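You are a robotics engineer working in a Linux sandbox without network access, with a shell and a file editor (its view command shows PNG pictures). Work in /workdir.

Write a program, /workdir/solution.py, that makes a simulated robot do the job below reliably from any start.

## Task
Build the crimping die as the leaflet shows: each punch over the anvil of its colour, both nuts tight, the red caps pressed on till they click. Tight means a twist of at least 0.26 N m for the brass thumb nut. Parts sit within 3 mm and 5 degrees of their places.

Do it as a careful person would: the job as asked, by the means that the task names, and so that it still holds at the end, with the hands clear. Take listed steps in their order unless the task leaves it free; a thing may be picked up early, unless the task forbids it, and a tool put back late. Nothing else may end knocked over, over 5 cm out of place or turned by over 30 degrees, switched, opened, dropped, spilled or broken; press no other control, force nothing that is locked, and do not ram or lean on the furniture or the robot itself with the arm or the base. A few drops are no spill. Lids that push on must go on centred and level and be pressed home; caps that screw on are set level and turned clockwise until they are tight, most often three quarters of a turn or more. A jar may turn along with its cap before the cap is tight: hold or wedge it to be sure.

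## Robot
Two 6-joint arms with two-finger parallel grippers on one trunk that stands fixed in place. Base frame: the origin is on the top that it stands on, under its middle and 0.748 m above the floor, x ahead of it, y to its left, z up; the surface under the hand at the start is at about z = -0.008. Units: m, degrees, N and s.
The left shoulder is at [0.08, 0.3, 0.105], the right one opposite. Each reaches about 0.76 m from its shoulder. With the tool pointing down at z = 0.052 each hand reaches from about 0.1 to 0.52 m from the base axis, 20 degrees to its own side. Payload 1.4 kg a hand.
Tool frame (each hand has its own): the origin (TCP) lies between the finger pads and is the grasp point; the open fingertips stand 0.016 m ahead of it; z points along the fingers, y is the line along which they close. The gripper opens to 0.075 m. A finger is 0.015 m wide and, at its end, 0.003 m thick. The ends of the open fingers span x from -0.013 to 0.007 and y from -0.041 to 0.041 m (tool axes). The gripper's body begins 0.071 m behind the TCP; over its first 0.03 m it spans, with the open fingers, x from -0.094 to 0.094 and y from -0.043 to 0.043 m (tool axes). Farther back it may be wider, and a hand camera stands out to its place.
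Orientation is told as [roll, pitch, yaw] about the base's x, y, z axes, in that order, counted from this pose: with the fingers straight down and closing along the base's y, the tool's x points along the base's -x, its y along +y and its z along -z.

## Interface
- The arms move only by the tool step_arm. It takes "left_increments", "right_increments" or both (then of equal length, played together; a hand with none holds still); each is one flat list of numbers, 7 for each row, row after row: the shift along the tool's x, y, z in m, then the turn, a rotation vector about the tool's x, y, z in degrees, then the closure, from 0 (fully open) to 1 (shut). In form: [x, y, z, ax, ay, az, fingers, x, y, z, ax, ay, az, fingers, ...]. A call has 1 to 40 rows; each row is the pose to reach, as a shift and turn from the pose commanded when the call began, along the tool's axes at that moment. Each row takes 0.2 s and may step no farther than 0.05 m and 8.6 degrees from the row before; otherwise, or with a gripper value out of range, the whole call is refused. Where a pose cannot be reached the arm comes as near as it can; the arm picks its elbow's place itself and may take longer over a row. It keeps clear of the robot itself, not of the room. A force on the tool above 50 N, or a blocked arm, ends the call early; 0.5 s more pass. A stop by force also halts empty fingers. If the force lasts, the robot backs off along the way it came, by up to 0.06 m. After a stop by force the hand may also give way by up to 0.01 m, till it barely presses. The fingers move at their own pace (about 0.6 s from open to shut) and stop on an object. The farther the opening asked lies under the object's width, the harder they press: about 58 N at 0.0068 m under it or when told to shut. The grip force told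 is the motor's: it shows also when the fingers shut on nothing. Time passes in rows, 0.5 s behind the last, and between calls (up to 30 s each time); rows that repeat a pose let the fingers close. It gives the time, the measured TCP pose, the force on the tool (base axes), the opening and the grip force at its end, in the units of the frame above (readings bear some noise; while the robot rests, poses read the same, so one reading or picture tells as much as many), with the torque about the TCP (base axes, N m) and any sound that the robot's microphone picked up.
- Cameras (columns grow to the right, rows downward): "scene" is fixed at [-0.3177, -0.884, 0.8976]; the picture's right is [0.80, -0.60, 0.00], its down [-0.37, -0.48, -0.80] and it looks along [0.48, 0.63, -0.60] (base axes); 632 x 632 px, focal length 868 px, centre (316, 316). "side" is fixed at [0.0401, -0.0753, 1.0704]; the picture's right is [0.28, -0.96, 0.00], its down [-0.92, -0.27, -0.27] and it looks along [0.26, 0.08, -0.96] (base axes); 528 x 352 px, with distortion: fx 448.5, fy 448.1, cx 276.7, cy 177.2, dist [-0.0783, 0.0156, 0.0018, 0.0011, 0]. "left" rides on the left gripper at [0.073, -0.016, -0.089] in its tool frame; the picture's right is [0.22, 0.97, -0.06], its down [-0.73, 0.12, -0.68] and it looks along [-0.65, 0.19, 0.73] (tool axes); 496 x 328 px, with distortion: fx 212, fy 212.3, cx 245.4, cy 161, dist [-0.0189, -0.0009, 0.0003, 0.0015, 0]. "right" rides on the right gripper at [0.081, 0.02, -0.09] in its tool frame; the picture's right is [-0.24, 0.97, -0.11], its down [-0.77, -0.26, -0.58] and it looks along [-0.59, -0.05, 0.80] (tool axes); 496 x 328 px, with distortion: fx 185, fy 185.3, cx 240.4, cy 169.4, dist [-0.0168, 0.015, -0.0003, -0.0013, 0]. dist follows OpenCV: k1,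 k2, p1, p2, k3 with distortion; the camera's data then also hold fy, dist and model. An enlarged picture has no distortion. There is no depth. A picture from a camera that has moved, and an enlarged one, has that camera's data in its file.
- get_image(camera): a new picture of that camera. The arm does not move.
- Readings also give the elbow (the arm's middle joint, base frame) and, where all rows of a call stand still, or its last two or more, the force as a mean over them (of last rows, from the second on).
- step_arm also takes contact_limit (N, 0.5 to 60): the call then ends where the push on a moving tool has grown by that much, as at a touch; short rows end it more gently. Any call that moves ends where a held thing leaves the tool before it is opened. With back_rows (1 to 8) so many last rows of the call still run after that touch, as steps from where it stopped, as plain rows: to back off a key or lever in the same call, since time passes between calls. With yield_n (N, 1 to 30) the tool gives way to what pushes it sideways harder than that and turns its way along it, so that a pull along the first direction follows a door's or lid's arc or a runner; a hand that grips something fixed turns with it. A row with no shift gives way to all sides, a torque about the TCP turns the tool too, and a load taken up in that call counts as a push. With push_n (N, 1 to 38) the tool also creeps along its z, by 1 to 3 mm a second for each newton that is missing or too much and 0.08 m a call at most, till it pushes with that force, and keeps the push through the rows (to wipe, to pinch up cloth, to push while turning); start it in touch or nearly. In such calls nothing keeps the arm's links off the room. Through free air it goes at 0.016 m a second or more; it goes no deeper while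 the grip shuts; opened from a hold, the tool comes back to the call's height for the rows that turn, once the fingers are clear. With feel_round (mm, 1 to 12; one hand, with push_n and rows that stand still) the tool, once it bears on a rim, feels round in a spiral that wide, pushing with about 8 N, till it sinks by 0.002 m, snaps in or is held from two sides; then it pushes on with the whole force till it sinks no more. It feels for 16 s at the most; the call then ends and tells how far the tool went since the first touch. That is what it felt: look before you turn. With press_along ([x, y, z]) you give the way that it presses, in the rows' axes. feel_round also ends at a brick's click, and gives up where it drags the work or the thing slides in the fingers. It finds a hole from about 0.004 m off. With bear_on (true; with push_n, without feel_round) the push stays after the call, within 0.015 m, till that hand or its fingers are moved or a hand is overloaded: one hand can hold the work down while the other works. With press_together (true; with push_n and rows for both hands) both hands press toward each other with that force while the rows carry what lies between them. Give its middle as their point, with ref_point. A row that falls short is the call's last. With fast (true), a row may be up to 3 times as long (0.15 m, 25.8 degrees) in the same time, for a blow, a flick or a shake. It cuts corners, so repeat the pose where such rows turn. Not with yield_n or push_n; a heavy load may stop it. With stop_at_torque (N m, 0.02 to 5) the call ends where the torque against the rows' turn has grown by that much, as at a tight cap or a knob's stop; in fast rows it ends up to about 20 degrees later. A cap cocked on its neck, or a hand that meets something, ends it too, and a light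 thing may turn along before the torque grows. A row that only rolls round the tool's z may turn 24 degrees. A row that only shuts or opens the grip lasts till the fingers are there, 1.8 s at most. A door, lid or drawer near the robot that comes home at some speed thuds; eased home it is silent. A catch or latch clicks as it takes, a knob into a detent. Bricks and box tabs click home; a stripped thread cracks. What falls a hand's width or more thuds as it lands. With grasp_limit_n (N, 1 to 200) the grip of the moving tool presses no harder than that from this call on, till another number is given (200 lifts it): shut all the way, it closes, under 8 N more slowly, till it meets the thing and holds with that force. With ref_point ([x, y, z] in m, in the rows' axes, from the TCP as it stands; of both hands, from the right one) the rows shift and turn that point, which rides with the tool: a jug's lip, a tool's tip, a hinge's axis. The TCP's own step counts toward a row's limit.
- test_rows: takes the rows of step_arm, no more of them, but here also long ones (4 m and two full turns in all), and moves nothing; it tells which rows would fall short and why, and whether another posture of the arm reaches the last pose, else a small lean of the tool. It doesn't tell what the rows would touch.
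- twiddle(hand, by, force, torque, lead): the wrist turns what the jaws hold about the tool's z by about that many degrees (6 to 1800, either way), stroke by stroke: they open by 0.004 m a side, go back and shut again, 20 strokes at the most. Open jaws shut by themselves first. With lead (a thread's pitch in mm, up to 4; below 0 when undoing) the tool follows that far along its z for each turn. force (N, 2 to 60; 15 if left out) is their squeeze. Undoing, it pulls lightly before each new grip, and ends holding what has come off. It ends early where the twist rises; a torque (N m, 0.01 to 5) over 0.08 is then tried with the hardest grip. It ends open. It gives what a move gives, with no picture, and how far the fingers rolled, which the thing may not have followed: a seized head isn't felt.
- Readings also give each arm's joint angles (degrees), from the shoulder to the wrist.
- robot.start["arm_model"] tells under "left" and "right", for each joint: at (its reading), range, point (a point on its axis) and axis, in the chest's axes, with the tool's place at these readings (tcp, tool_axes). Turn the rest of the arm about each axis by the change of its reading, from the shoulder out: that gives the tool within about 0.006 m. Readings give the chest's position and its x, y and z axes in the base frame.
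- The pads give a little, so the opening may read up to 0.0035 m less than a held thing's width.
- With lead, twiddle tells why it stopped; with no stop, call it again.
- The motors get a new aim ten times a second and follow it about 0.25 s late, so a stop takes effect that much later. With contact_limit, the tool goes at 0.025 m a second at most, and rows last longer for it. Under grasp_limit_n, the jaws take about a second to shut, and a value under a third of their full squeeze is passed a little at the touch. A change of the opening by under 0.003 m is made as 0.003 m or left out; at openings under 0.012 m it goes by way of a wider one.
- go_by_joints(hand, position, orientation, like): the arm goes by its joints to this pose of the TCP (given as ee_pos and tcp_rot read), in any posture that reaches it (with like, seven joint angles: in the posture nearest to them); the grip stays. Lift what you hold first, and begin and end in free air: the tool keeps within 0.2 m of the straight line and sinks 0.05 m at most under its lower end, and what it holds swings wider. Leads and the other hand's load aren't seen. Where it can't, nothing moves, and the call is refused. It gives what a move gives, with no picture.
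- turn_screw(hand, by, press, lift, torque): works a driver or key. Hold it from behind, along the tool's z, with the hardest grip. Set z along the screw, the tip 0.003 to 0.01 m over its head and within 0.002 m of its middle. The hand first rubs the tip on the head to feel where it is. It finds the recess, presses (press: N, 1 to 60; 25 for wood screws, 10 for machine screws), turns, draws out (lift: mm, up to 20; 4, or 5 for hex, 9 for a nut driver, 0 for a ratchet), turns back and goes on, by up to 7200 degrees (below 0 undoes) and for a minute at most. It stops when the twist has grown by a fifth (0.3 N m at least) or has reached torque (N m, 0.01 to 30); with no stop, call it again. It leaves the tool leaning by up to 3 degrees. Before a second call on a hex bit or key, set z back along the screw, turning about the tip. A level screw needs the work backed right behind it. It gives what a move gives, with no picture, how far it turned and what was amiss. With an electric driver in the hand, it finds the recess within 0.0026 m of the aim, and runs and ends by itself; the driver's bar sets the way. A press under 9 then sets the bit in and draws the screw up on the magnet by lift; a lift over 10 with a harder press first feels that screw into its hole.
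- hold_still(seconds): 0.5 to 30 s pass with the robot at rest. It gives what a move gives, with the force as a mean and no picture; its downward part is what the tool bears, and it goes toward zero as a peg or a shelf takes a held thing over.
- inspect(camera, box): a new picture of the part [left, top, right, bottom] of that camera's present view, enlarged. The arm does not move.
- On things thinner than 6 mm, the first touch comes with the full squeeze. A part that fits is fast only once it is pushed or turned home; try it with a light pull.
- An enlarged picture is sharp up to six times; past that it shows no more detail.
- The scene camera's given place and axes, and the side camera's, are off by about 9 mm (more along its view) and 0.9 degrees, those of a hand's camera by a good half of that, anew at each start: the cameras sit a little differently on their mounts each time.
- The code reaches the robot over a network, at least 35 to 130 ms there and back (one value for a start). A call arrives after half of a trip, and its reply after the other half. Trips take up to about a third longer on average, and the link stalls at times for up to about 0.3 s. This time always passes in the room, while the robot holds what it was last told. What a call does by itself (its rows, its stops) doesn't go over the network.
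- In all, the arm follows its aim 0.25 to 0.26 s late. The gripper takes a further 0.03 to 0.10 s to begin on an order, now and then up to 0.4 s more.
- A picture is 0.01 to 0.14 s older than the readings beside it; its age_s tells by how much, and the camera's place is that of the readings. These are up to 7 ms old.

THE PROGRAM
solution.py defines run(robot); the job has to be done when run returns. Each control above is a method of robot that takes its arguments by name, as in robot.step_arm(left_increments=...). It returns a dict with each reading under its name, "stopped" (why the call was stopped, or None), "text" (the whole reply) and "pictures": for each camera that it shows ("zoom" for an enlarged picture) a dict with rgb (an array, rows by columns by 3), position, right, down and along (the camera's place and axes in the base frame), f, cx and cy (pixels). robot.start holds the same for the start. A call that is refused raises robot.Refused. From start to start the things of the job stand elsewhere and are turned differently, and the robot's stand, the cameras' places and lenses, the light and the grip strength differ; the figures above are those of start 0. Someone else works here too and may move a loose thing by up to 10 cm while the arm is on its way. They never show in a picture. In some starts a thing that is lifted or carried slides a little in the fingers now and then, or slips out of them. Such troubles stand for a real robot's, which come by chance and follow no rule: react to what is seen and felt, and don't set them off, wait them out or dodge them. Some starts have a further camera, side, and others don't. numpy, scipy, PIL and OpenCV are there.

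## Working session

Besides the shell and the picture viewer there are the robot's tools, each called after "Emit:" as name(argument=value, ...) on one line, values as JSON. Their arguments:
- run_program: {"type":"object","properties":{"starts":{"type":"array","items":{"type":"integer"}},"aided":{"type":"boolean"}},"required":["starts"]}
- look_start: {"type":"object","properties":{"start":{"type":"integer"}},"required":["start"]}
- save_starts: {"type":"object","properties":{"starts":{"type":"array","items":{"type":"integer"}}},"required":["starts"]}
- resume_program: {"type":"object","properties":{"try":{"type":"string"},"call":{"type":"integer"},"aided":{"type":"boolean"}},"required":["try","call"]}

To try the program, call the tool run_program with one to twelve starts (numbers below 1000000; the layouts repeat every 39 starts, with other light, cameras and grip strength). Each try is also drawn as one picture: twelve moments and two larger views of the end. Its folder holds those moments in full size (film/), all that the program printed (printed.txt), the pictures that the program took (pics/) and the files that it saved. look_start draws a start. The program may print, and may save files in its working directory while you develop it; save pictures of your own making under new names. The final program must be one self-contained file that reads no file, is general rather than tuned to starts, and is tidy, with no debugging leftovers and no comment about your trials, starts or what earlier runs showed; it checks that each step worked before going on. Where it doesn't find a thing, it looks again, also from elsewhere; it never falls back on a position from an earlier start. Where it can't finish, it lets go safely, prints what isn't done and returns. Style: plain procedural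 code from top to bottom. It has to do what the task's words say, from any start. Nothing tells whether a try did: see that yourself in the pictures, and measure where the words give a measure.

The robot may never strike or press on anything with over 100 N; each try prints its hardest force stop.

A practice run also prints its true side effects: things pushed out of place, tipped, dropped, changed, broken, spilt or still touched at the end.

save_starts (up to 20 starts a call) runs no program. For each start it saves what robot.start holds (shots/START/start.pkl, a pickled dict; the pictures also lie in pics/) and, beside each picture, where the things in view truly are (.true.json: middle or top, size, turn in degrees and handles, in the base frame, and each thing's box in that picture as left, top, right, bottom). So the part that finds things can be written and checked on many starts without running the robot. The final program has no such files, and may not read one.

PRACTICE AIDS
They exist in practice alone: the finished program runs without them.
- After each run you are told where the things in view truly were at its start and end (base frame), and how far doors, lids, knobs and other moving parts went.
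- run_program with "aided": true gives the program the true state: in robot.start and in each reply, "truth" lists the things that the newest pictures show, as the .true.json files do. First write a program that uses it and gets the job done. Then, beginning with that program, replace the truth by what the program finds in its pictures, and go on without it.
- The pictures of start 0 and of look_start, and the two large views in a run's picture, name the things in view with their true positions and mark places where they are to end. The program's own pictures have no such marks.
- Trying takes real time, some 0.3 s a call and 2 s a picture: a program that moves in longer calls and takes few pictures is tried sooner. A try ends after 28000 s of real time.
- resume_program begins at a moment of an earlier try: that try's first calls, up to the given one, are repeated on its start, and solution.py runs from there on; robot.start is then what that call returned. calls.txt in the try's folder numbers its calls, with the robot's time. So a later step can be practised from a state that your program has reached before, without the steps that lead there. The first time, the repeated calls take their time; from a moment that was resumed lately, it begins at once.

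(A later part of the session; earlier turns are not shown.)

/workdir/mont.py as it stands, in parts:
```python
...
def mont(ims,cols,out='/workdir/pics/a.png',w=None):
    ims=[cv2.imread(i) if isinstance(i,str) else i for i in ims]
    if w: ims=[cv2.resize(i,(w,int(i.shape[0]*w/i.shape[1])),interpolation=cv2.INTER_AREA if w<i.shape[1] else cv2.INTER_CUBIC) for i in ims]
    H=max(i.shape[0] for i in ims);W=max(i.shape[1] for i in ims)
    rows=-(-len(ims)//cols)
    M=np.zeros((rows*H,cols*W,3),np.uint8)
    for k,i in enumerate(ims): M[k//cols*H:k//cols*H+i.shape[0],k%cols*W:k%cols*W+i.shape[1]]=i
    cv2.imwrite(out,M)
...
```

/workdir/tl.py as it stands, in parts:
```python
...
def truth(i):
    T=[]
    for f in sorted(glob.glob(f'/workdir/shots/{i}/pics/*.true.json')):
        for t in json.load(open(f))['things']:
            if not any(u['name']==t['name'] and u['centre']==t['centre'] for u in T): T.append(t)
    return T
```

```bash
cd /workdir; cat src/e_calibrate.py src/f_survey.py src/g_plan.py
```

```text
# ---------------------------------------------------------------- calibration

def note_sighting(pic, fit, mark):
    """Keeps a fitted pose for the calibration; mark numbers what was seen, -1 is the fingers."""
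    T = scaled(1 / norm(fit.T[:3, 0])) @ fit.T
    tool = inv(fit.T) @ inv(lens(pic.hand))
    R, p = tool[:3, :3], tool[:3, 3]
    lever = np.block([[R, np.cross(p, R.T).T], [0 * R, R]])
    play_in_joints = np.diag(np.square([0.0004] * 3 + [0.0018] * 3)) * (1 if mark >= 0 else 0.3)
    spread = 0.5 * inv(fit.info) + lever @ play_in_joints @ lever.T
    S.sightings.append(SimpleNamespace(hand=pic.hand, q=pic.q, T=T, mark=mark, whiten=inv(np.linalg.cholesky(spread))))


def new_mark(pose):
    S.marks = np.vstack([S.marks, [pose[0, 3], pose[1, 3], yaw_of(pose)]])
    return len(S.marks) - 1


def adjust():
    """Fits the arms' errors, the parts' scale and the marks' places to all sightings."""
    hands, qs, seen, mark, whiten = (np.array([getattr(s, key) for s in S.sightings])
                                     for key in ("hand", "q", "T", "mark", "whiten"))
    n = len(ERROR_SPREAD)
    unseen, first = inv(seen), 2 * n + 1

    def misses(x):
        expected = np.empty_like(seen)
        for k, hand in enumerate(SIDE):
            mine, errors = hands == hand, x[k * n:k * n + n]
            T = inv(true_tool(hand, qs[mine], errors)) @ flat(*x[first:].reshape(-1, 3)[mark[mine]].T)
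            T[mark[mine] < 0] = np.eye(4)
            expected[mine] = inv(lens(hand, errors)) @ T
        expected[mark >= 0, :3, 3] /= 1 + x[2 * n]
        return (whiten @ vec(unseen @ expected)[..., None])[..., 0]

    x = np.r_[S.errors["left"], S.errors["right"], S.scale - 1, S.marks.ravel()]
    stiffness = np.r_[1 / np.r_[ERROR_SPREAD, ERROR_SPREAD, 0.05] ** 2, np.zeros(S.marks.size)]
    for tolerance in (300, 60, 20, 8, 4, 4):
        r = misses(x)
        J = np.zeros(r.shape + x.shape)
        for i in range(first):
            J[..., i] = (misses(x + 1e-6 * (np.arange(len(x)) == i)) - r) / 1e-6
        for i in range(3):
            moved = x.copy()
            moved[first + i::3] += 1e-6
            J[np.arange(len(r)), :, first + 3 * np.maximum(mark, 0) + i] = (misses(moved) - r) / 1e-6
        w = np.repeat(1 / (1 + (r ** 2).sum(1) / tolerance ** 2), 6)
        J = J.reshape(-1, len(x))
        x = x - np.linalg.solve((J.T * w) @ J + np.diag(stiffness + 1), (J.T * w) @ r.ravel() + stiffness * x)
    S.errors = {"left": x[:n], "right": x[n:2 * n]}
    S.scale, S.marks = 1 + x[2 * n], x[first:].reshape(-1, 3)
    return norm(misses(x), axis=1)


def postures_seeing(hand, point, near, far, count=6000):
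    """Random postures whose camera has the point well in view, clear of the fingers."""
    qs = S.random.uniform(JOINT_LOW + 0.05, JOINT_HIGH - 0.05, (count, 6))
    toward = point[:2] - foot(hand)[:2, 3]
    qs[:, 0] = np.arctan2(toward[1], toward[0]) + S.random.uniform(-1.2, 1.2, count)
    qs[:, 1], qs[:, 4] = S.random.uniform(-0.6, 1.2, count), qs[:, 4] * 0.55
    qs[:, 3] = S.random.uniform(0.2, 1.5, count)
    qs[:, 2] = np.pi - qs[:, 1] - qs[:, 3] - S.random.uniform(-0.2, 1.0, count)
    C = true_tool(hand, qs) @ lens(hand)
    x, y, z = (inv(C) @ np.r_[point, 1]).T[:3]
    good = (z > near) & (z < far) & (abs(x) < 0.6 * z) & (y < -0.05 * z) & (y > -0.5 * z)
    return qs[good & (joint_room(qs) > 3) & (C[:, 2, 3] - point[2] > 0.4 * z)]


def in_plain_view(hand, q, point, blocks):
    camera = (true_tool(hand, q) @ lens(hand))[:3, 3]
    return distance_to(blocks, np.linspace(camera, point, 25)[None], np.zeros(25))[0] > 0.015


def calibrate(hand):
    """Looks at the shoe from many sides with this hand. Gives the pictures and fits."""
    shoe, form, views = S.shoe, SHAPES["shoe"], []
    far = max(0.36, norm(shoe.pose[:2, 3] - foot(hand)[:2, 3]) - 0.22)
    for roll in list(np.linspace(-1.9, 1.9, 9)) * 2:
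        if len(views) >= 9:
            break
        middle = apply(shoe.pose, np.array([0, 0, 0.04]))
        qs = postures_seeing(hand, middle, 0.15, far)
        qs = qs[np.argsort(abs(qs[:, 5] - roll) + S.random.uniform(0, 0.5, len(qs)))][:150]
        qs = qs[clearance(hand, qs, obstacles(hand), opening(hand)) > 0.015]
        if not any(in_plain_view(hand, q, middle, robot_blocks()) and travel(hand, q) for q in qs[:30]):
            continue
        doubt = 0.04 if len(views) < 4 else 0.015
        pic = picture_of(hand, apply(shoe.pose, np.vstack(form.corners)), doubt / 2)
        if pic is None:
            continue
        screens = [finger_screen(pic, 0.003)]
        guesses = inv(eye(pic)) @ shoe.pose @ turn(2, np.radians([-8, -4, 0, 4, 8])) @ scaled(S.scale)
        T = max((slide_search(pic, form, T, doubt * pic.f / T[2, 3], 2, screens) for T in guesses), key=lambda r: r[0])[1]
        fit = fit_edges(pic, form, fit_edges(pic, form, T, 14, screens, within(10, 0.6)).T, 6, screens)
        if fit.quality > 0.6 and fit.shown > 0.5:
            views.append((pic, fit))
            note_sighting(pic, fit, 0)
            adjust()
            shoe.pose = flat(*S.marks[0])
    return views


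def sight_fingers(hand):
    """Adds where the camera sees its own fingertips to the calibration."""
    for gap in (0.04, 0.075):
        set_fingers(hand, gap)
        tips = np.array([[0, g * gap / 2, z] for g in (-1, 1) for z in (0.016, -0.025)])
        pic = picture_of(hand, apply(tool_now(hand), tips), 0.012)
        form, T, _ = finger_screen(pic)
        fit = fit_edges(pic, form, slide_search(pic, form, T, 16, 1)[1], 6, (), within(5, 1.2))
        if fit.quality > 0.6:
            note_sighting(pic, fit, -1)


# ---------------------------------------------------------------- finding things

def wide_picture(hand):
    """What the hand camera sees beyond its fingers, pieced together from enlarged pictures."""
    data = S.cameras[hand]
    height, width = data["rgb"].shape[:2]
    zoom = 8 / 3
    size = (np.array([width, 0.655 * height]) * zoom).astype(int)
    f, centre = data["f"] * zoom, np.array([data["cx"], data["cy"]]) * zoom
    total = np.zeros((size[1], size[0], 4), np.float32)
    for top in (0, 0.28 * height):
        for left in np.linspace(0, width - width / zoom, 3):
            pic = take_picture(hand, [left, top, left + width / zoom, top + height / zoom])
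            k = f / pic.f
            fade = np.outer(*[np.bartlett(n + 2)[1:-1] for n in pic.size[::-1]]).astype(np.float32)
            tile = cv2.warpAffine(np.dstack([pic.rgb, fade]), np.c_[k * np.eye(2), centre - k * pic.centre],
                                  tuple(size.tolist()), flags=cv2.INTER_CUBIC, borderMode=cv2.BORDER_REPLICATE)
            weight = tile[..., 3:] ** 4
            total += np.dstack([tile[..., :3] * weight, weight])
    pic.rgb = np.clip(total[..., :3] / total[..., 3:] + 0.5, 0, 255).astype(np.uint8)
    pic.f, pic.centre, pic.size = f, centre, size
    return pic


def sweep(hand):
    """Wide pictures of all the bench round this arm."""
    pictures, side = [], SIDE[hand]
    park(OTHER[hand])
    for facing, swings in ((1, np.arange(-62, 130, 31)), (-1, np.arange(108, -60, -31))):
        for swing in swings:
            if travel(hand, np.radians([swing * side, 0, 82, 85, -14 * facing * side, 112 * facing * side])):
                pictures.append(wide_picture(hand))
    return pictures


def begin(robot):
    S.__dict__.clear()
    S.robot, S.reading, S.random = robot, robot.start, np.random.default_rng(0)
    S.errors = {hand: np.zeros(len(ERROR_SPREAD)) for hand in SIDE}
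    S.cameras = robot.start["pictures"]
    S.bracket = {hand: inv(read_tool(hand)) @ camera_pose(S.cameras[hand]) for hand in SIDE}
    S.aim, S.in_hand, S.closure, S.held = {}, {}, dict.fromkeys(SIDE, 0.0), dict.fromkeys(SIDE)
    S.scale, S.sightings, S.marks, S.things = 1.0, [], np.zeros((0, 3)), []
    # Until the bench has been seen, the arms stay high over it, and higher still over its far side.
    S.unexplored = [upright_block(0, 0, 2, 2, 0.11), upright_block(1.48, 0, 1, 2, 0.16), upright_block(1.54, 0, 1, 2, 0.3)]
    for hand in SIDE:
        take_aim(hand)
        play(hand, links(hand, joint_line(hand, joints_aimed(hand), folded(0)))[3])


# ---------------------------------------------------------------- choosing hand and grip

# For each kind: the height of the fingertips, and the ways across it as (turn in degrees, width).
GRIPS = {"anvil": (11, [(0, 22), (90, 16)]), "guide": (3, [(0, 14), (90, 64)]), "collar": (5, [(0, 26)]),
         "spring": (14, [(0, 27)]), "plate": (3, [(0, 40)]), "punch": (32.5, [(0, 22), (90, 16)]),
         "bridge": (5, [(0, 28)]), "nut": (4, [(0, 24)]), "cap": (3.5, [(0, 24)])}
ROUND = ("collar", "spring", "nut", "cap")
SPARE_TO_TAKE, SPARE_TO_LEAVE = 0.013, 0.006


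def grips_of(kind):
    """The ways to hold a part: the tool's pose in its frame, its width and a cost."""
    tips, ways = GRIPS[kind]
    grips = []
    for azimuth, width in ways:
        for lean in np.radians([-20, -10, 0, 7, 14, 21, 28, 35]):
            height = (tips * S.scale + 7 * np.cos(lean) + 7 * abs(np.sin(lean))) / 1000
            tool = shift(z=height) @ turn(2, np.radians(azimuth)) @ DOWN @ turn(1, -lean) @ shift(z=-0.009)
            grips.append(SimpleNamespace(tool=tool, width=width * S.scale / 1000,
                                         cost=(lean / 0.35) ** 2 + (width > 50) + 3 * (kind == "nut" and lean != 0)))
    return grips


def likenesses(kind):
    """The turns about its own axis that leave a part as it is."""
    n = 24 if kind in ROUND else 2
    return turn(2, np.arange(n) * 2 * np.pi / n)


def hardship(hand, tools, rise, gap, blocks):
    """How awkward it is to come straight down by rise to each tool pose; infinite if it can't be done."""
    qs = joints_for(hand, shift(z=np.array([0, 0.25, 0.6, 1]) * rise)[:, None] @ tools)
    room, cost = joint_room(qs).min(0), np.full(len(tools), np.inf)
    ok = room > 0.5
    if ok.any():
        gaps = clearance(hand, qs[:, ok].reshape(-1, 6), blocks, min(gap, 0.075)).reshape(4, -1)
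        tight = (np.maximum(0.012 - gaps, 0) / 0.008) ** 2
        cost[ok] = np.where(gaps.min(0) > 0.001, tight.sum(0) + (np.maximum(7 - room[ok], 0) / 4) ** 2
                            + 0.1 * qs[0, ok, 5] ** 2, np.inf)
    return cost


def rise_to_take(thing):
    return (SHAPES[thing.kind].size[2] - GRIPS[thing.kind][0] / 1000) * S.scale + 0.012


def best_turn(hand, kind, pose, tool, rise, gap, blocks):
    """The likeness of a pose that is easiest to reach with the tool so placed on the part, and its cost."""
    poses = pose @ likenesses(kind)
    cost = hardship(hand, poses @ tool, rise, gap, blocks)
    return cost.min(), poses[cost.argmin()]


def plan_move(thing, goal, rise):
    """The cheapest hand and grip that take the thing and set it down at goal, or None."""
    plans = []
    for hand in SIDE:
        blocks = obstacles(hand, [thing], parked=True)
        for grip in grips_of(thing.kind):
            take, pose = best_turn(hand, thing.kind, thing.pose, grip.tool, rise_to_take(thing),
                                   grip.width + SPARE_TO_TAKE, blocks)
            if take < np.inf:
                leave = best_turn(hand, thing.kind, goal, grip.tool, rise, grip.width + SPARE_TO_LEAVE, blocks)[0]
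                plans.append(SimpleNamespace(hand=hand, grip=grip, pose=pose, cost=take + leave + grip.cost))
    return min((plan for plan in plans if plan.cost < np.inf), key=lambda plan: plan.cost, default=None)
```

```bash
cd /workdir; cat src/h_handle.py src/i_assemble.py; for f in harness m_sweep m_asm m_asm2 m_nut m_cap offl show t10; do echo "#### $f"; cat dev/$f.py; done; cat tl.py mont.py
```

```text
# ---------------------------------------------------------------- taking and setting down

def up(T, by):
    return shift(z=by) @ T


def move_by(hand, dz, step=0.006):
    return glide(hand, up(tool_aimed(hand), dz), step)


def lead_now(hand):
    """How far the command stands off the tool, in the tool's frame."""
    return vec(inv(tool_now(hand)) @ tool_aimed(hand))


def close_in(hand, poses):
    """Goes through the tool poses one by one, correcting the command by the readings."""
    lead = 0.6 * lead_now(hand)
    for pose in poses:
        glide(hand, pose @ unvec(lead), 0.006)
        lead += 0.5 * vec(inv(tool_now(hand)) @ pose)


def through(hand, poses, step=0.004):
    stops = [tool_aimed(hand), *poses]
    return follow(hand, np.vstack([tool_line(a, b, step) for a, b in zip(stops, stops[1:])]))


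def on_bench(pose):
    return flat(pose[0, 3], pose[1, 3], yaw_of(pose))


def take(thing, plan):
    """Picks the thing up. False if it is not where it was, or does not stay in the fingers."""
    hand, grip, rise = plan.hand, plan.grip, rise_to_take(thing)
    thing.pose = plan.pose
    park(OTHER[hand])
    S.closure[hand] = max(0.0, 1 - (grip.width + SPARE_TO_TAKE) / 0.075)
    if not travel(hand, joints_for(hand, up(thing.pose @ grip.tool, rise))):
        return False
    fit = look_at(hand, thing, 0.006, within([5, 5, 0.8], [0.4, 0.4, 4]))
    if fit.quality < 0.4:
        return False
    thing.pose = on_bench(fit.pose)
    tool = fit.pose @ grip.tool
    close_in(hand, up(tool, np.array([rise - 0.007, 0.005, 0])))
    set_fingers(hand, grip.width + 0.004)
    set_fingers(hand, 0)
    if not grip.width - 0.005 < opening(hand) < grip.width + 0.002:
        return False
    S.held[hand], S.in_hand[hand] = thing, inv(tool_now(hand)) @ fit.pose
    measure_held(hand)
    return move_by(hand, rise - 0.003, 0.008)


def measure_held(hand):
    fit = look_at(hand, S.held[hand], 0.002, within(1, 1.5))
    if fit.quality > 0.4:
        S.in_hand[hand] = inv(tool_now(hand)) @ fit.pose
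    return fit.quality > 0.4


def let_go(hand, rise):
    thing = S.held[hand]
    thing.pose, S.held[hand] = pose_of(thing), None
    set_fingers(hand, opening(hand) + SPARE_TO_LEAVE + 0.001)
    move_by(hand, rise, 0.01)


# ---------------------------------------------------------------- building the die

# For each kind: what it sits on, its seat there (y, z), the height at which it
# first touches, and how far from its middle the holes or corners that must meet lie.
SEATS = {"anvil": ("shoe", 0, 12, 20, 10), "guide": ("shoe", PIN_ROW, 20, 29, PIN), "collar": ("shoe", 0, 20, 100.4, 0),
         "spring": ("shoe", 0, 38, 100.4, 0), "plate": ("shoe", 0, 72, 100.4, PILLAR), "punch": ("plate", 0, -15, 16, 7),
         "bridge": ("plate", 0, 16, 42, STUD), "nut": ("plate", 0, 34, 42, 0), "cap": ("shoe", 0, 88, 100.4, 0)}
HOVER = 0.012


def step(kind, x=0, colour=None):
    base, y, z, entry, arm = SEATS[kind]
    return SimpleNamespace(kind=kind, colour=colour, base=base, at=np.array([x, y, z]) * S.scale / 1000,
                           depth=(entry - z) * S.scale / 1000, arm=arm / 1000, thing=None)


def leaflet_steps():
    return [step("anvil", -POCKET, "black"), step("anvil", POCKET, "gold"), step("guide"),
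            step("collar", -PILLAR), step("collar", PILLAR), step("spring", -PILLAR), step("spring", PILLAR),
            step("plate"), step("punch", -POCKET, "black"), step("punch", POCKET, "gold"), step("bridge"),
            step("nut", -STUD), step("nut", STUD), step("cap", -PILLAR), step("cap", PILLAR)]


def base_of(job):
    return next(thing for thing in S.things if thing.kind == job.base)


def seat_of(job):
    return base_of(job).pose @ shift(*job.at)


def move_die(pose):
    """The shoe is found to be at this pose, and what is built on it goes along."""
    change = pose @ inv(S.shoe.pose)
    for thing in [S.shoe] + [job.thing for job in S.steps if job.thing]:
        thing.pose = change @ thing.pose


def measure_seat(hand, job):
    """Finds the die anew as this hand sees it from where it is now."""
    move_die(on_bench(S.shoe.pose))
    fit = look_at(hand, S.shoe, 0.002, within(1.5, 0.4))
    if fit.quality < 0.4:
        return False
    move_die(fit.pose)
    base = base_of(job)
    if base is not S.shoe:
        fit = fit_thing(fit.pic, base, 0, within([0.6, 0.6, 0.3], [0.3, 0.2, 0.5]))
        base.pose = fit.pose
    ends = apply(seat_of(job), np.array([[g * job.arm, 0, job.depth] for g in (-1, 1)]))
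    pic = picture_of(hand, ends, 0.018)
    if pic:
        fit = fit_thing(pic, base, 0, inv(inv(fit.info) + inv(within(0.2, 0.03))))
        if base is S.shoe:
            move_die(fit.pose)
        base.pose = fit.pose
    return True


def height_over(job, thing):
    return (inv(seat_of(job)) @ pose_of(thing))[2, 3]


def insert(hand, job):
    thing = S.held[hand]
    cost, seat = best_turn(hand, job.kind, seat_of(job), inv(S.in_hand[hand]), job.depth + HOVER,
                           opening(hand) + SPARE_TO_LEAVE, obstacles(hand))
    way_round = inv(seat_of(job)) @ seat
    if cost == np.inf or not travel(hand, joints_for(hand, up(seat, job.depth + HOVER) @ inv(S.in_hand[hand]))):
        return False
    if not (measure_held(hand) and measure_seat(hand, job)):
        return False
    return enter(hand, seat_of(job) @ way_round @ shift(z=job.depth), 0.0025)


def enter(hand, mouth, depth):
    """Dabs the held part down on the mouth of its seat, aiming anew each time, till it sinks in by depth."""
    hold = S.in_hand[hand]
    lead = vec(inv(tool_now(hand) @ hold) @ tool_aimed(hand) @ hold)
    for n in range(18):
        trial = n < 2
        aside = 0.0004 * np.sqrt(max(n - 4, 0)) * np.array([np.cos(2.4 * n), np.sin(2.4 * n)])
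        aims = mouth @ shift(*aside, np.array([0.011, 0.004] if trial else [0.007, -depth - 0.002]))
        through(hand, aims @ unvec(lead) @ inv(hold))
        miss = vec(inv(tool_now(hand) @ hold) @ aims[1])
        if not trial and miss[2] > -0.002:
            return True
        lead += miss * (0.75 - 0.25 * n if trial else np.array([0.5, 0.5, 0, 0, 0, 0.5]))
    return False


def push(hand, force, torque=(0, 0, 0), rows=3, tool=None):
    """Bears on what the hand touches with this force and torque, by leading each joint as its stiffness asks."""
    q = joints_now(hand) if tool is None else joints_for(hand, tool)
    q = q + jacobian(hand, q).T @ np.r_[force, torque] / STIFFNESS
    return play(hand, links(hand, np.linspace(joints_aimed(hand), q, rows + 1)[1:])[3])


def slide_home(hand, job):
    """Lowers the entered part onto its seat."""
    thing, down, stuck = S.held[hand], -seat_of(job)[:3, 2], 0
    while stuck < 3:
        before = height_over(job, thing)
        if before < 0.0015:
            return True
        glide(hand, shift(*down * (min(before + 0.002, 0.02) if not stuck else 0.003)) @ tool_aimed(hand), 0.004)
        stuck = stuck + 1 if height_over(job, thing) > before - 0.001 else 0
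        if stuck and norm(lead_now(hand)[:3]) > 0.012:
            break
    return False
#### harness
import pickle, time, os
np.set_printoptions(suppress=True, precision=2, linewidth=170)
DEV = SimpleNamespace(calls=0, fits=[], truth=None)
class Counted:
    def __init__(self, robot): self.robot = robot; self.start = robot.start; self.Refused = robot.Refused
    def __getattr__(self, name):
        f = getattr(self.robot, name)
        def call(**k):
            try: r = f(**k)
            except self.Refused as e:
                log('REFUSED', name, e); raise
            DEV.calls += 1
            if r.get('truth'): DEV.truth = r['truth']
            extra = [l for l in r['text'].split('\n') if not l.startswith(('left_', 'right_', 'chest', 'time_s', 'left joints', 'right joints'))] if name not in ('inspect', 'get_image') else []
            if extra: log('  TEXT', name, ' | '.join(extra)[:400])
            return r
        return call
def log(*a):
    with open('log.txt', 'a') as f: print(DEV.calls, *a, file=f)
def mm(T):
    v = vec(T); return np.r_[v[:3] * 1000, np.degrees(v[3:])]
def checkpoint(name):
    pickle.dump((DEV.calls, {k: v for k, v in S.__dict__.items() if k != 'robot'}), open(f'ck_{DEV.calls}.pkl', 'wb')); log('CHECKPOINT', name)
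def restore(robot, path):
    DEV.calls, d = pickle.load(open(path, 'rb')); S.__dict__.update(d); S.robot = Counted(robot)
def _wrap_fit(f):
    def g(pic, thing, doubt, prior):
        before = pose_of(thing); fit = f(pic, thing, doubt, prior)
        held = any(t is thing for t in S.held.values())
        log(f'  fit#{len(DEV.fits)} {thing.kind}{" held" * held} q {fit.quality:.2f} shown {fit.shown:.2f}', mm(inv(before) @ fit.pose))
        p = SimpleNamespace(**pic.__dict__); p.maps = {}; p.rgb = cv2.imencode('.png', pic.rgb)[1]
        DEV.fits.append(dict(pic=p, kind=thing.kind, colour=getattr(thing, 'colour', None), T=fit.T, held=held, eye=eye(pic), lens=lens(pic.hand), before=before, scale=S.scale, q=fit.quality,
                             others=[(t.kind, pose_of(t)) for t in S.things if t is not thing]))
        return fit
    return g
fit_thing = _wrap_fit(fit_thing)
def _trace(name):
    f = globals()[name]
    def g(*a, **k):
        r = f(*a, **k)
        if r is False or r is None: log('  failed', name)
        return r
    globals()[name] = g
for _n in ('travel', 'follow'): _trace(_n)
def dump_fits(): pickle.dump(DEV.fits, open('fits.pkl', 'wb'))
def kind_of(name): return [k for k in ('plate', 'shoe', 'anvil', 'punch', 'guide', 'collar', 'spring', 'bridge', 'nut', 'cap') if k in name][0]
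def true_things(truth):
    return [SimpleNamespace(kind=kind_of(t['name']), colour=t['name'].split()[0] if kind_of(t['name']) in ('anvil', 'punch') else None,
                            pose=flat(*t['centre'][:2], np.radians(t['yaw']))) for t in truth if 'leaflet' not in t['name']]
_ho = height_over
def height_over(job, thing):
    h = [k for k in SIDE if S.held[k] is thing]
    if h and DEV.__dict__.get('last') != DEV.calls: log('   at', mm(inv(seat_of(job)) @ pose_of(thing))[:3], 'lag %.1f' % (1000 * (tool_now(h[0]) - tool_aimed(h[0]))[2, 3]), S.reading[h[0] + '_ft_force'])
    DEV.last = DEV.calls
    return _ho(job, thing)
_through = through
def through(hand, poses, step=0.004):
    r = _through(hand, poses, step)
    if S.held[hand] and getattr(DEV, 'job', None): height_over(DEV.job, S.held[hand])
    return r
_insert = insert
def insert(hand, job):
    DEV.job = job; return _insert(hand, job)
#### m_sweep
def run(robot):
    import pickle,time
    begin(robot);t0=time.time()
    pics=sweep('left')+sweep('right')
    t=[t for t in robot.start['truth'] if t['name']=='die shoe'][0]
    S.shoe=SimpleNamespace(kind='shoe',pose=flat(*t['centre'][:2],np.radians(t['yaw'])),scale=1.0);S.things=[S.shoe];new_mark(S.shoe.pose)
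    V=[]
    for h in ('right','left'):
        park(OTHER[h]);V+=calibrate(h);park(h);sight_fingers(h)
    r=adjust()
    print(len(pics),len(V),len(r),'res %.1f %.1f'%(np.median(r),r.max()),'s %.4f %.4f'%(S.scale,t['size'][0]/.18),round(time.time()-t0),round(time.process_time()))
    for p,f in V: p.maps={}
    d={k:v for k,v in S.__dict__.items() if k!='robot'}
    pickle.dump(dict(S=d,start=robot.start,pics=pics,V=V),open('data.pkl','wb'))
#### m_asm
def run(robot):
    d=pickle.load(open('/workdir/runs/008_start0/data.pkl','rb'))
    S.__dict__.update(d['S']);S.robot=Counted(robot);S.cameras=d['start']['pictures'];DEV.calls=239
    S.reading=S.robot.hold_still(seconds=0.5);S.unexplored=[]
    T=true_things(d['start']['truth']);sh=[t for t in T if t.kind=='shoe'][0]
    off=shift(*(S.shoe.pose-sh.pose)[:3,3])
    for t in T: t.pose=off@t.pose
    S.things=[S.shoe]+[t for t in T if t is not sh];S.shoe.colour=None
    S.steps=leaflet_steps()
    try:
      for job in S.steps[:11]:
        c=[t for t in S.things if t.kind==job.kind and t.colour==job.colour and not any(j.thing is t for j in S.steps)]
        p,t=min([(plan_move(t,seat_of(job),job.depth+HOVER),t) for t in c],key=lambda r:r[0].cost if r[0] else 1e9)
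        log('JOB',job.kind,job.colour,p.hand,p.cost,p.grip.width)
        if not take(t,p): print('take failed',job.kind);break
        log('width',opening(p.hand),S.reading[p.hand+'_finger_force'])
        if not insert(p.hand,job): print('insert failed',job.kind);break
        hand=p.hand
        ok=slide_home(hand,job)
        print(job.kind,ok,'%.1f'%(1000*height_over(job,t)));job.command=None
        if not ok: break
        let_go(hand,max(job.depth+HOVER,rise_to_take(t)));job.thing=t
        f=look_at(hand,t,0.002,within(2,2));f.quality and log('   seat',mm(inv(seat_of(job))@f.pose)[:3])
        checkpoint(job.kind)
    finally: dump_fits()
#### m_asm2
def run(robot):
    restore(robot,'/workdir/runs/018_start0/ck_383.pkl')
    try:
      for job in S.steps[6:11]:
        c=[t for t in S.things if t.kind==job.kind and t.colour==job.colour and not any(j.thing is t for j in S.steps)]
        p,t=min([(plan_move(t,seat_of(job),job.depth+HOVER),t) for t in c],key=lambda r:r[0].cost if r[0] else 1e9)
        log('JOB',job.kind,job.colour,p.hand,p.cost,p.grip.width)
        if not take(t,p): print('take failed',job.kind);break
        log('width',opening(p.hand),S.reading[p.hand+'_finger_force'])
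        if not insert(p.hand,job): print('insert failed',job.kind);break
        hand=p.hand
        ok=slide_home(hand,job)
        print(job.kind,ok,'%.1f'%(1000*height_over(job,t)));job.command=None
        if not ok: break
        let_go(hand,max(job.depth+HOVER,rise_to_take(t)));job.thing=t
        f=look_at(hand,t,0.002,within(2,2));f.quality and log('   seat',mm(inv(seat_of(job))@f.pose)[:3])
        checkpoint(job.kind)
    finally: dump_fits()
#### m_nut
def run(robot):
    restore(robot,'/workdir/runs/020_start0/ck_509.pkl')
    job=S.steps[11];hand='right';t=S.held[hand];seat=seat_of(job)
    def rep(a):
        q=joints_now(hand);W=np.linalg.solve(jacobian(hand,q).T,STIFFNESS*(q-joints_aimed(hand)))
        n=[x for x in S.robot.get_image(camera=hand)['truth'] if 'nut' in x['name'] and x['centre'][2]>.05][0]
        log(a,mm(inv(seat)@tool_now(hand)@S.in_hand[hand]).round(1),'q5 %.0f'%np.degrees(q[5]),S.reading[hand+'_ft_torque'][2],n['yaw'],n['foot_top_z'],n['tilt'],S.reading[hand+'_width'])
    def spin(deg,**o):
        n=int(abs(deg)/7.5)+1;c=shift(*tool_aimed(hand)[:3,3])
        return follow(hand,c@turn(2,np.radians(deg)*np.arange(1,n+1)/n)@inv(c)@tool_aimed(hand),**o)
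    move_by(hand,-0.002);A=tool_aimed(hand);spin(-90);set_fingers(hand,0.036);spin(160);A=up(tool_aimed(hand),0.002)
    for k in range(12):
        glide(hand,A)
        S.closure[hand]=1;play(hand,[S.aim[hand]]*2,grasp_limit_n=15)
        ok=spin(-195,stop_at_torque=0.15);rep('turn %s'%ok)
        if not ok: break
        set_fingers(hand,0.036);spin(195)
    log(S.stop);checkpoint('snug')
    for i in range(3): spin(-10);rep('slip')
    spin(3);play(hand,[S.aim[hand]]*3,grasp_limit_n=200);rep('hard')
    for i in range(16): spin(-4);rep('tight')
#### m_cap
_th2=through
def through(hand,poses,step=0.004):
    r=_th2(hand,poses,step);DEV.n+=1
    if DEV.n<9: probe(hand)
    return r
def probe(hand):
    look_at(hand,S.held[hand],0.002,within(3,5));look_at(hand,S.shoe,0.003,within(3,1))
    f=DEV.fits[-1];P=f['eye']@f['T']@scaled(1/S.scale);D=P@inv(S.shoe.pose);m=apply(seat_of(DEV.job),np.array([0,0,DEV.job.depth]))
    log('     mouth moved',1000*(apply(D,m)-m)@S.shoe.pose[:3,:3],np.degrees(joints_now(hand)-joints_aimed(hand)))
def run(robot):
    restore(robot,'/workdir/runs/022_start0/ck_591.pkl')
    hand='right';t=S.held[hand];play(hand,[S.aim[hand]],grasp_limit_n=200);let_go(hand,0.025);t.pose=seat_of(S.steps[11]);S.steps[11].thing=t
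    try:
      for job in S.steps[13:15]:
        c=[t for t in S.things if t.kind==job.kind and t.colour==job.colour and not any(j.thing is t for j in S.steps)]
        p,t=min([(plan_move(t,seat_of(job),job.depth+HOVER),t) for t in c],key=lambda r:r[0].cost if r[0] else 1e9)
        log('JOB',job.kind,job.colour,p.hand,p.cost,p.grip.width,np.degrees(tilt_of(p.grip.tool)))
        if not take(t,p): print('take failed',job.kind);break
        hand=p.hand
        DEV.n=0;print(insert(p.hand,job),np.degrees(joints_now(hand)))
        for F in (3,6,12,20):
            push(hand,[0,0,-F]);height_over(job,t)
            probe(hand)
        push(hand,[0,0,0]);let_go(hand,0.025);job.thing=t
        f=look_at(hand,t,0.002,within(2,2));f.quality and log('   seat',mm(inv(seat_of(job))@f.pose)[:3])
    finally: dump_fits()
#### offl
import sys,pickle,glob;sys.path[:0]=['/workdir','/workdir/dev']
from sol import *
from show import load_pic,overlay
from mont import mont
np.set_printoptions(suppress=True,precision=2,linewidth=170)
def mm(T):
    v = vec(T); return np.r_[v[:3] * 1000, np.degrees(v[3:])]
def fits(run): return pickle.load(open(f'/workdir/runs/{run}/fits.pkl','rb'))
def state(run,n=None):
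    f=f'/workdir/runs/{run}/ck_{n}.pkl' if n else max(glob.glob(f'/workdir/runs/{run}/ck_*.pkl'),key=lambda s:int(s.split('_')[-1][:-4]))
    S.__dict__.update(pickle.load(open(f,'rb'))[1])
def screens(f):
    sc=[(fingers(round(f['pic'].gap*2000)/2),inv(f['lens']),0.0008)]
    c=apply(f['T'],SHAPES[f['kind']].middle)
    for k,P in f['others']:
        T=inv(f['eye'])@P@scaled(f['scale']);a=apply(T,SHAPES[k].middle)
        if norm(unit(a)-unit(c))<SHAPES[k].radius/norm(a)+SHAPES[f['kind']].radius/norm(c): sc.append((SHAPES[k],T,0.0006))
    return sc
def resid_pic(f,k=2,gain=15):
    p=load_pic(f);form=SHAPES[f['kind']];idx=visible(form,f['T'],screens(f));P,u,n,l=outline(p,form,f['T'],idx);o,w=edge_offsets(p,u,n,2.5)
    im=cv2.resize(p.rgb,None,fx=k,fy=k,interpolation=cv2.INTER_CUBIC)[...,::-1].copy()
    for a,b,c,d in zip(u,n,o,w):
        if inside(p,a): A=(a+.5)*k-.5;cv2.line(im,tuple(A.round().astype(int).tolist()),tuple((A+b*c*gain).round().astype(int).tolist()),(255,0,255) if d>.5 else (0,255,255),1)
    return im
#### show
"""show.py run idx... : overlays of logged fits"""
import sys,pickle;sys.path.insert(0,'/workdir');sys.path.insert(0,'/workdir/dev')
from sol import *
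from mont import mont
def load_pic(f):
    p=SimpleNamespace(**f['pic'].__dict__);p.rgb=cv2.imdecode(p.rgb,1);p.maps={};return p
def overlay(p,form,T,screens=(),im=None,col=(255,0,255)):
    im=p.rgb.copy() if im is None else im
    idx=visible(form,T,screens)
    for u in outline(p,form,T,idx)[1]:
        if abs(u).max()<5000: cv2.circle(im,(int(round(u[0]*8)),int(round(u[1]*8))),7,col,-1,cv2.LINE_AA,3)
    return im
if __name__=='__main__':
    F=pickle.load(open(f'/workdir/runs/{sys.argv[1]}/fits.pkl','rb'));ims=[]
    for i in sys.argv[2:]:
        f=F[int(i)];p=load_pic(f);im=overlay(p,SHAPES[f['kind']],f['T'])
        cv2.putText(im,f"{i} {f['kind']} {f['q']:.2f}",(5,18),0,.6,(255,255,0),2);ims.append(im[...,::-1].copy())
    mont(ims,min(3,len(ims)) if len(ims)!=4 else 2,w=None if len(ims)<5 else 480)
#### t10
import sys;sys.path.insert(0,'..')
from sol import *
import sol,tl,pickle,time
exec(open('harness.py').read())
d=pickle.load(open('../runs/008_start0/data.pkl','rb'));S.__dict__.update(d['S']);S.reading=d['start']
print(S.errors, S.marks)
S.unexplored=[];S.errors={h:np.zeros(17) for h in SIDE}
for i in range(27):
    t0=time.time();tr=tl.truth(i);S.things=true_things(tr);S.shoe=[t for t in S.things if t.kind=='shoe'][0]
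    S.scale=[t for t in tr if 'shoe' in t['name']][0]['size'][0]/.18
    S.steps=leaflet_steps();out=[]
    for job in S.steps:
        c=[t for t in S.things if t.kind==job.kind and t.colour==job.colour and not any(j.thing is t for j in S.steps)]
        if not c:
            t=SimpleNamespace(kind=job.kind,colour=job.colour,pose=seat_of(job));S.things.append(t);job.thing=t;out.append('  ? ');continue
        P=[(plan_move(t,seat_of(job),job.depth+HOVER),t) for t in c]
        p,t=min(P,key=lambda r:r[0].cost if r[0] else 1e9)
        if p: out.append('%s%+03d'%(p.hand[0],round(np.degrees(np.arcsin(p.grip.tool[2,0]))*-1)))
        else:
            a=[h[0] for h in SIDE if any(best_turn(h,t.kind,t.pose,g.tool,rise_to_take(t),g.width+.013,obstacles(h,[t],False))[0]<1e9 for g in grips_of(t.kind))]
            b=[h[0] for h in SIDE if any(best_turn(h,t.kind,seat_of(job),g.tool,job.depth+HOVER,g.width+.006,obstacles(h,[t],False))[0]<1e9 for g in grips_of(t.kind))]
            out.append((''.join(a)+'>'+''.join(b)).upper().ljust(4))
        t.pose=seat_of(job);job.thing=t
    print('%2d'%i,*out,round(time.time()-t0,1))
import json,glob,numpy as np
def truth(i):
    T=[]
    for f in sorted(glob.glob(f'/workdir/shots/{i}/pics/*.true.json')):
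        for t in json.load(open(f))['things']:
            if not any(u['name']==t['name'] and u['centre']==t['centre'] for u in T): T.append(t)
    return T
import sys,cv2,numpy as np
def mont(ims,cols,out='/workdir/pics/a.png',w=None):
    ims=[cv2.imread(i) if isinstance(i,str) else i for i in ims]
    if w: ims=[cv2.resize(i,(w,int(i.shape[0]*w/i.shape[1])),interpolation=cv2.INTER_AREA if w<i.shape[1] else cv2.INTER_CUBIC) for i in ims]
    H=max(i.shape[0] for i in ims);W=max(i.shape[1] for i in ims)
    rows=-(-len(ims)//cols)
    M=np.zeros((rows*H,cols*W,3),np.uint8)
    for k,i in enumerate(ims): M[k//cols*H:k//cols*H+i.shape[0],k%cols*W:k%cols*W+i.shape[1]]=i
    cv2.imwrite(out,M)
if __name__=='__main__':
    mont(sys.argv[3:],int(sys.argv[1]),w=int(sys.argv[2]) or None)
```

View /workdir/start0/pics/000_scene.png

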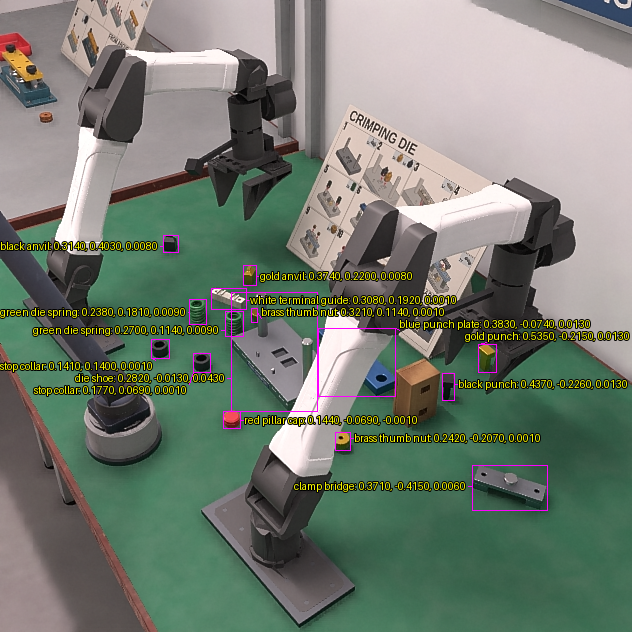

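```bash
cd /workdir; cat > /tmp/a.py <<'E'
import sys;sys.path[:0]=['/workdir/dev']
from offl import *
d=pickle.load(open('/workdir/runs/008_start9/data.pkl','rb'))
print(d['pics'][0].rgb.shape)
mont([p.rgb[...,::-1] for p in d['pics'][:13]],3,w=640)
E
python3 /tmp/a.py; python3 -c "
import tl
for t in tl.truth(9): print({k:v for k,v in t.items() if k!='box'})"; df -h /workdir | tail -1; du -sh runs
```

```text
(572, 1322, 3)
{'name': 'die shoe', 'centre': [0.375, -0.257, 0.048], 'size': [0.181, 0.096, 0.1], 'yaw': -91.0, 'tilt': 0, 'foot_top_z': [-0.002, 0.098]}
{'name': 'black anvil', 'centre': [0.182, -0.246, 0.014], 'size': [0.016, 0.022, 0.032], 'yaw': 113.0, 'tilt': 0, 'foot_top_z': [-0.002, 0.03]}
{'name': 'black punch', 'centre': [0.466, -0.371, 0.018], 'size': [0.016, 0.022, 0.041], 'yaw': 179.0, 'tilt': 0, 'foot_top_z': [-0.002, 0.039]}
{'name': 'gold anvil', 'centre': [0.386, -0.049, 0.014], 'size': [0.016, 0.022, 0.032], 'yaw': -85.0, 'tilt': 0, 'foot_top_z': [-0.002, 0.03]}
{'name': 'gold punch', 'centre': [0.28, -0.409, 0.018], 'size': [0.016, 0.022, 0.041], 'yaw': -156.0, 'tilt': 0, 'foot_top_z': [-0.002, 0.039]}
{'name': 'white terminal guide', 'centre': [0.268, -0.262, 0.007], 'size': [0.064, 0.014, 0.018], 'yaw': 141.0, 'tilt': 0, 'foot_top_z': [-0.002, 0.016]}
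{'name': 'stop collar', 'centre': [0.208, -0.185, 0.007], 'size': [0.026, 0.026, 0.018], 'yaw': 59.0, 'tilt': 0, 'foot_top_z': [-0.002, 0.016]}
{'name': 'green die spring', 'centre': [0.444, 0.158, 0.015], 'size': [0.027, 0.027, 0.034], 'yaw': -77.0, 'tilt': 0, 'foot_top_z': [-0.002, 0.032]}
{'name': 'stop collar', 'centre': [0.27, -0.364, 0.007], 'size': [0.026, 0.026, 0.018], 'yaw': 99.0, 'tilt': 0, 'foot_top_z': [-0.002, 0.016]}
{'name': 'green die spring', 'centre': [0.267, 0.115, 0.015], 'size': [0.027, 0.027, 0.034], 'yaw': -155.0, 'tilt': 0, 'foot_top_z': [-0.002, 0.032]}
{'name': 'blue punch plate', 'centre': [0.475, -0.207, 0.019], 'size': [0.169, 0.04, 0.042], 'yaw': 97.0, 'tilt': 0, 'foot_top_z': [-0.002, 0.04]}
{'name': 'clamp bridge', 'centre': [0.156, -0.436, 0.012], 'size': [0.092, 0.028, 0.028], 'yaw': 22.0, 'tilt': 0, 'foot_top_z': [-0.002, 0.026]}
{'name': 'brass thumb nut', 'centre': [0.338, 0.004, 0.007], 'size': [0.025, 0.025, 0.018], 'yaw': -158.0, 'tilt': 0, 'foot_top_z': [-0.002, 0.016]}
{'name': 'red pillar cap', 'centre': [0.44, -0.06, 0.005], 'size': [0.024, 0.024, 0.014], 'yaw': -30.0, 'tilt': 0, 'foot_top_z': [-0.002, 0.012]}
{'name': 'brass thumb nut', 'centre': [0.327, -0.426, 0.007], 'size': [0.025, 0.025, 0.018], 'yaw': -7.0, 'tilt': 0, 'foot_top_z': [-0.002, 0.016]}
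{'name': 'red pillar cap', 'centre': [0.2, -0.347, 0.005], 'size': [0.024, 0.024, 0.014], 'yaw': -137.0, 'tilt': 0, 'foot_top_z': [-0.002, 0.012]}
/dev/vda        252G  2.6G   79G   4% /
1.1G	runs
```

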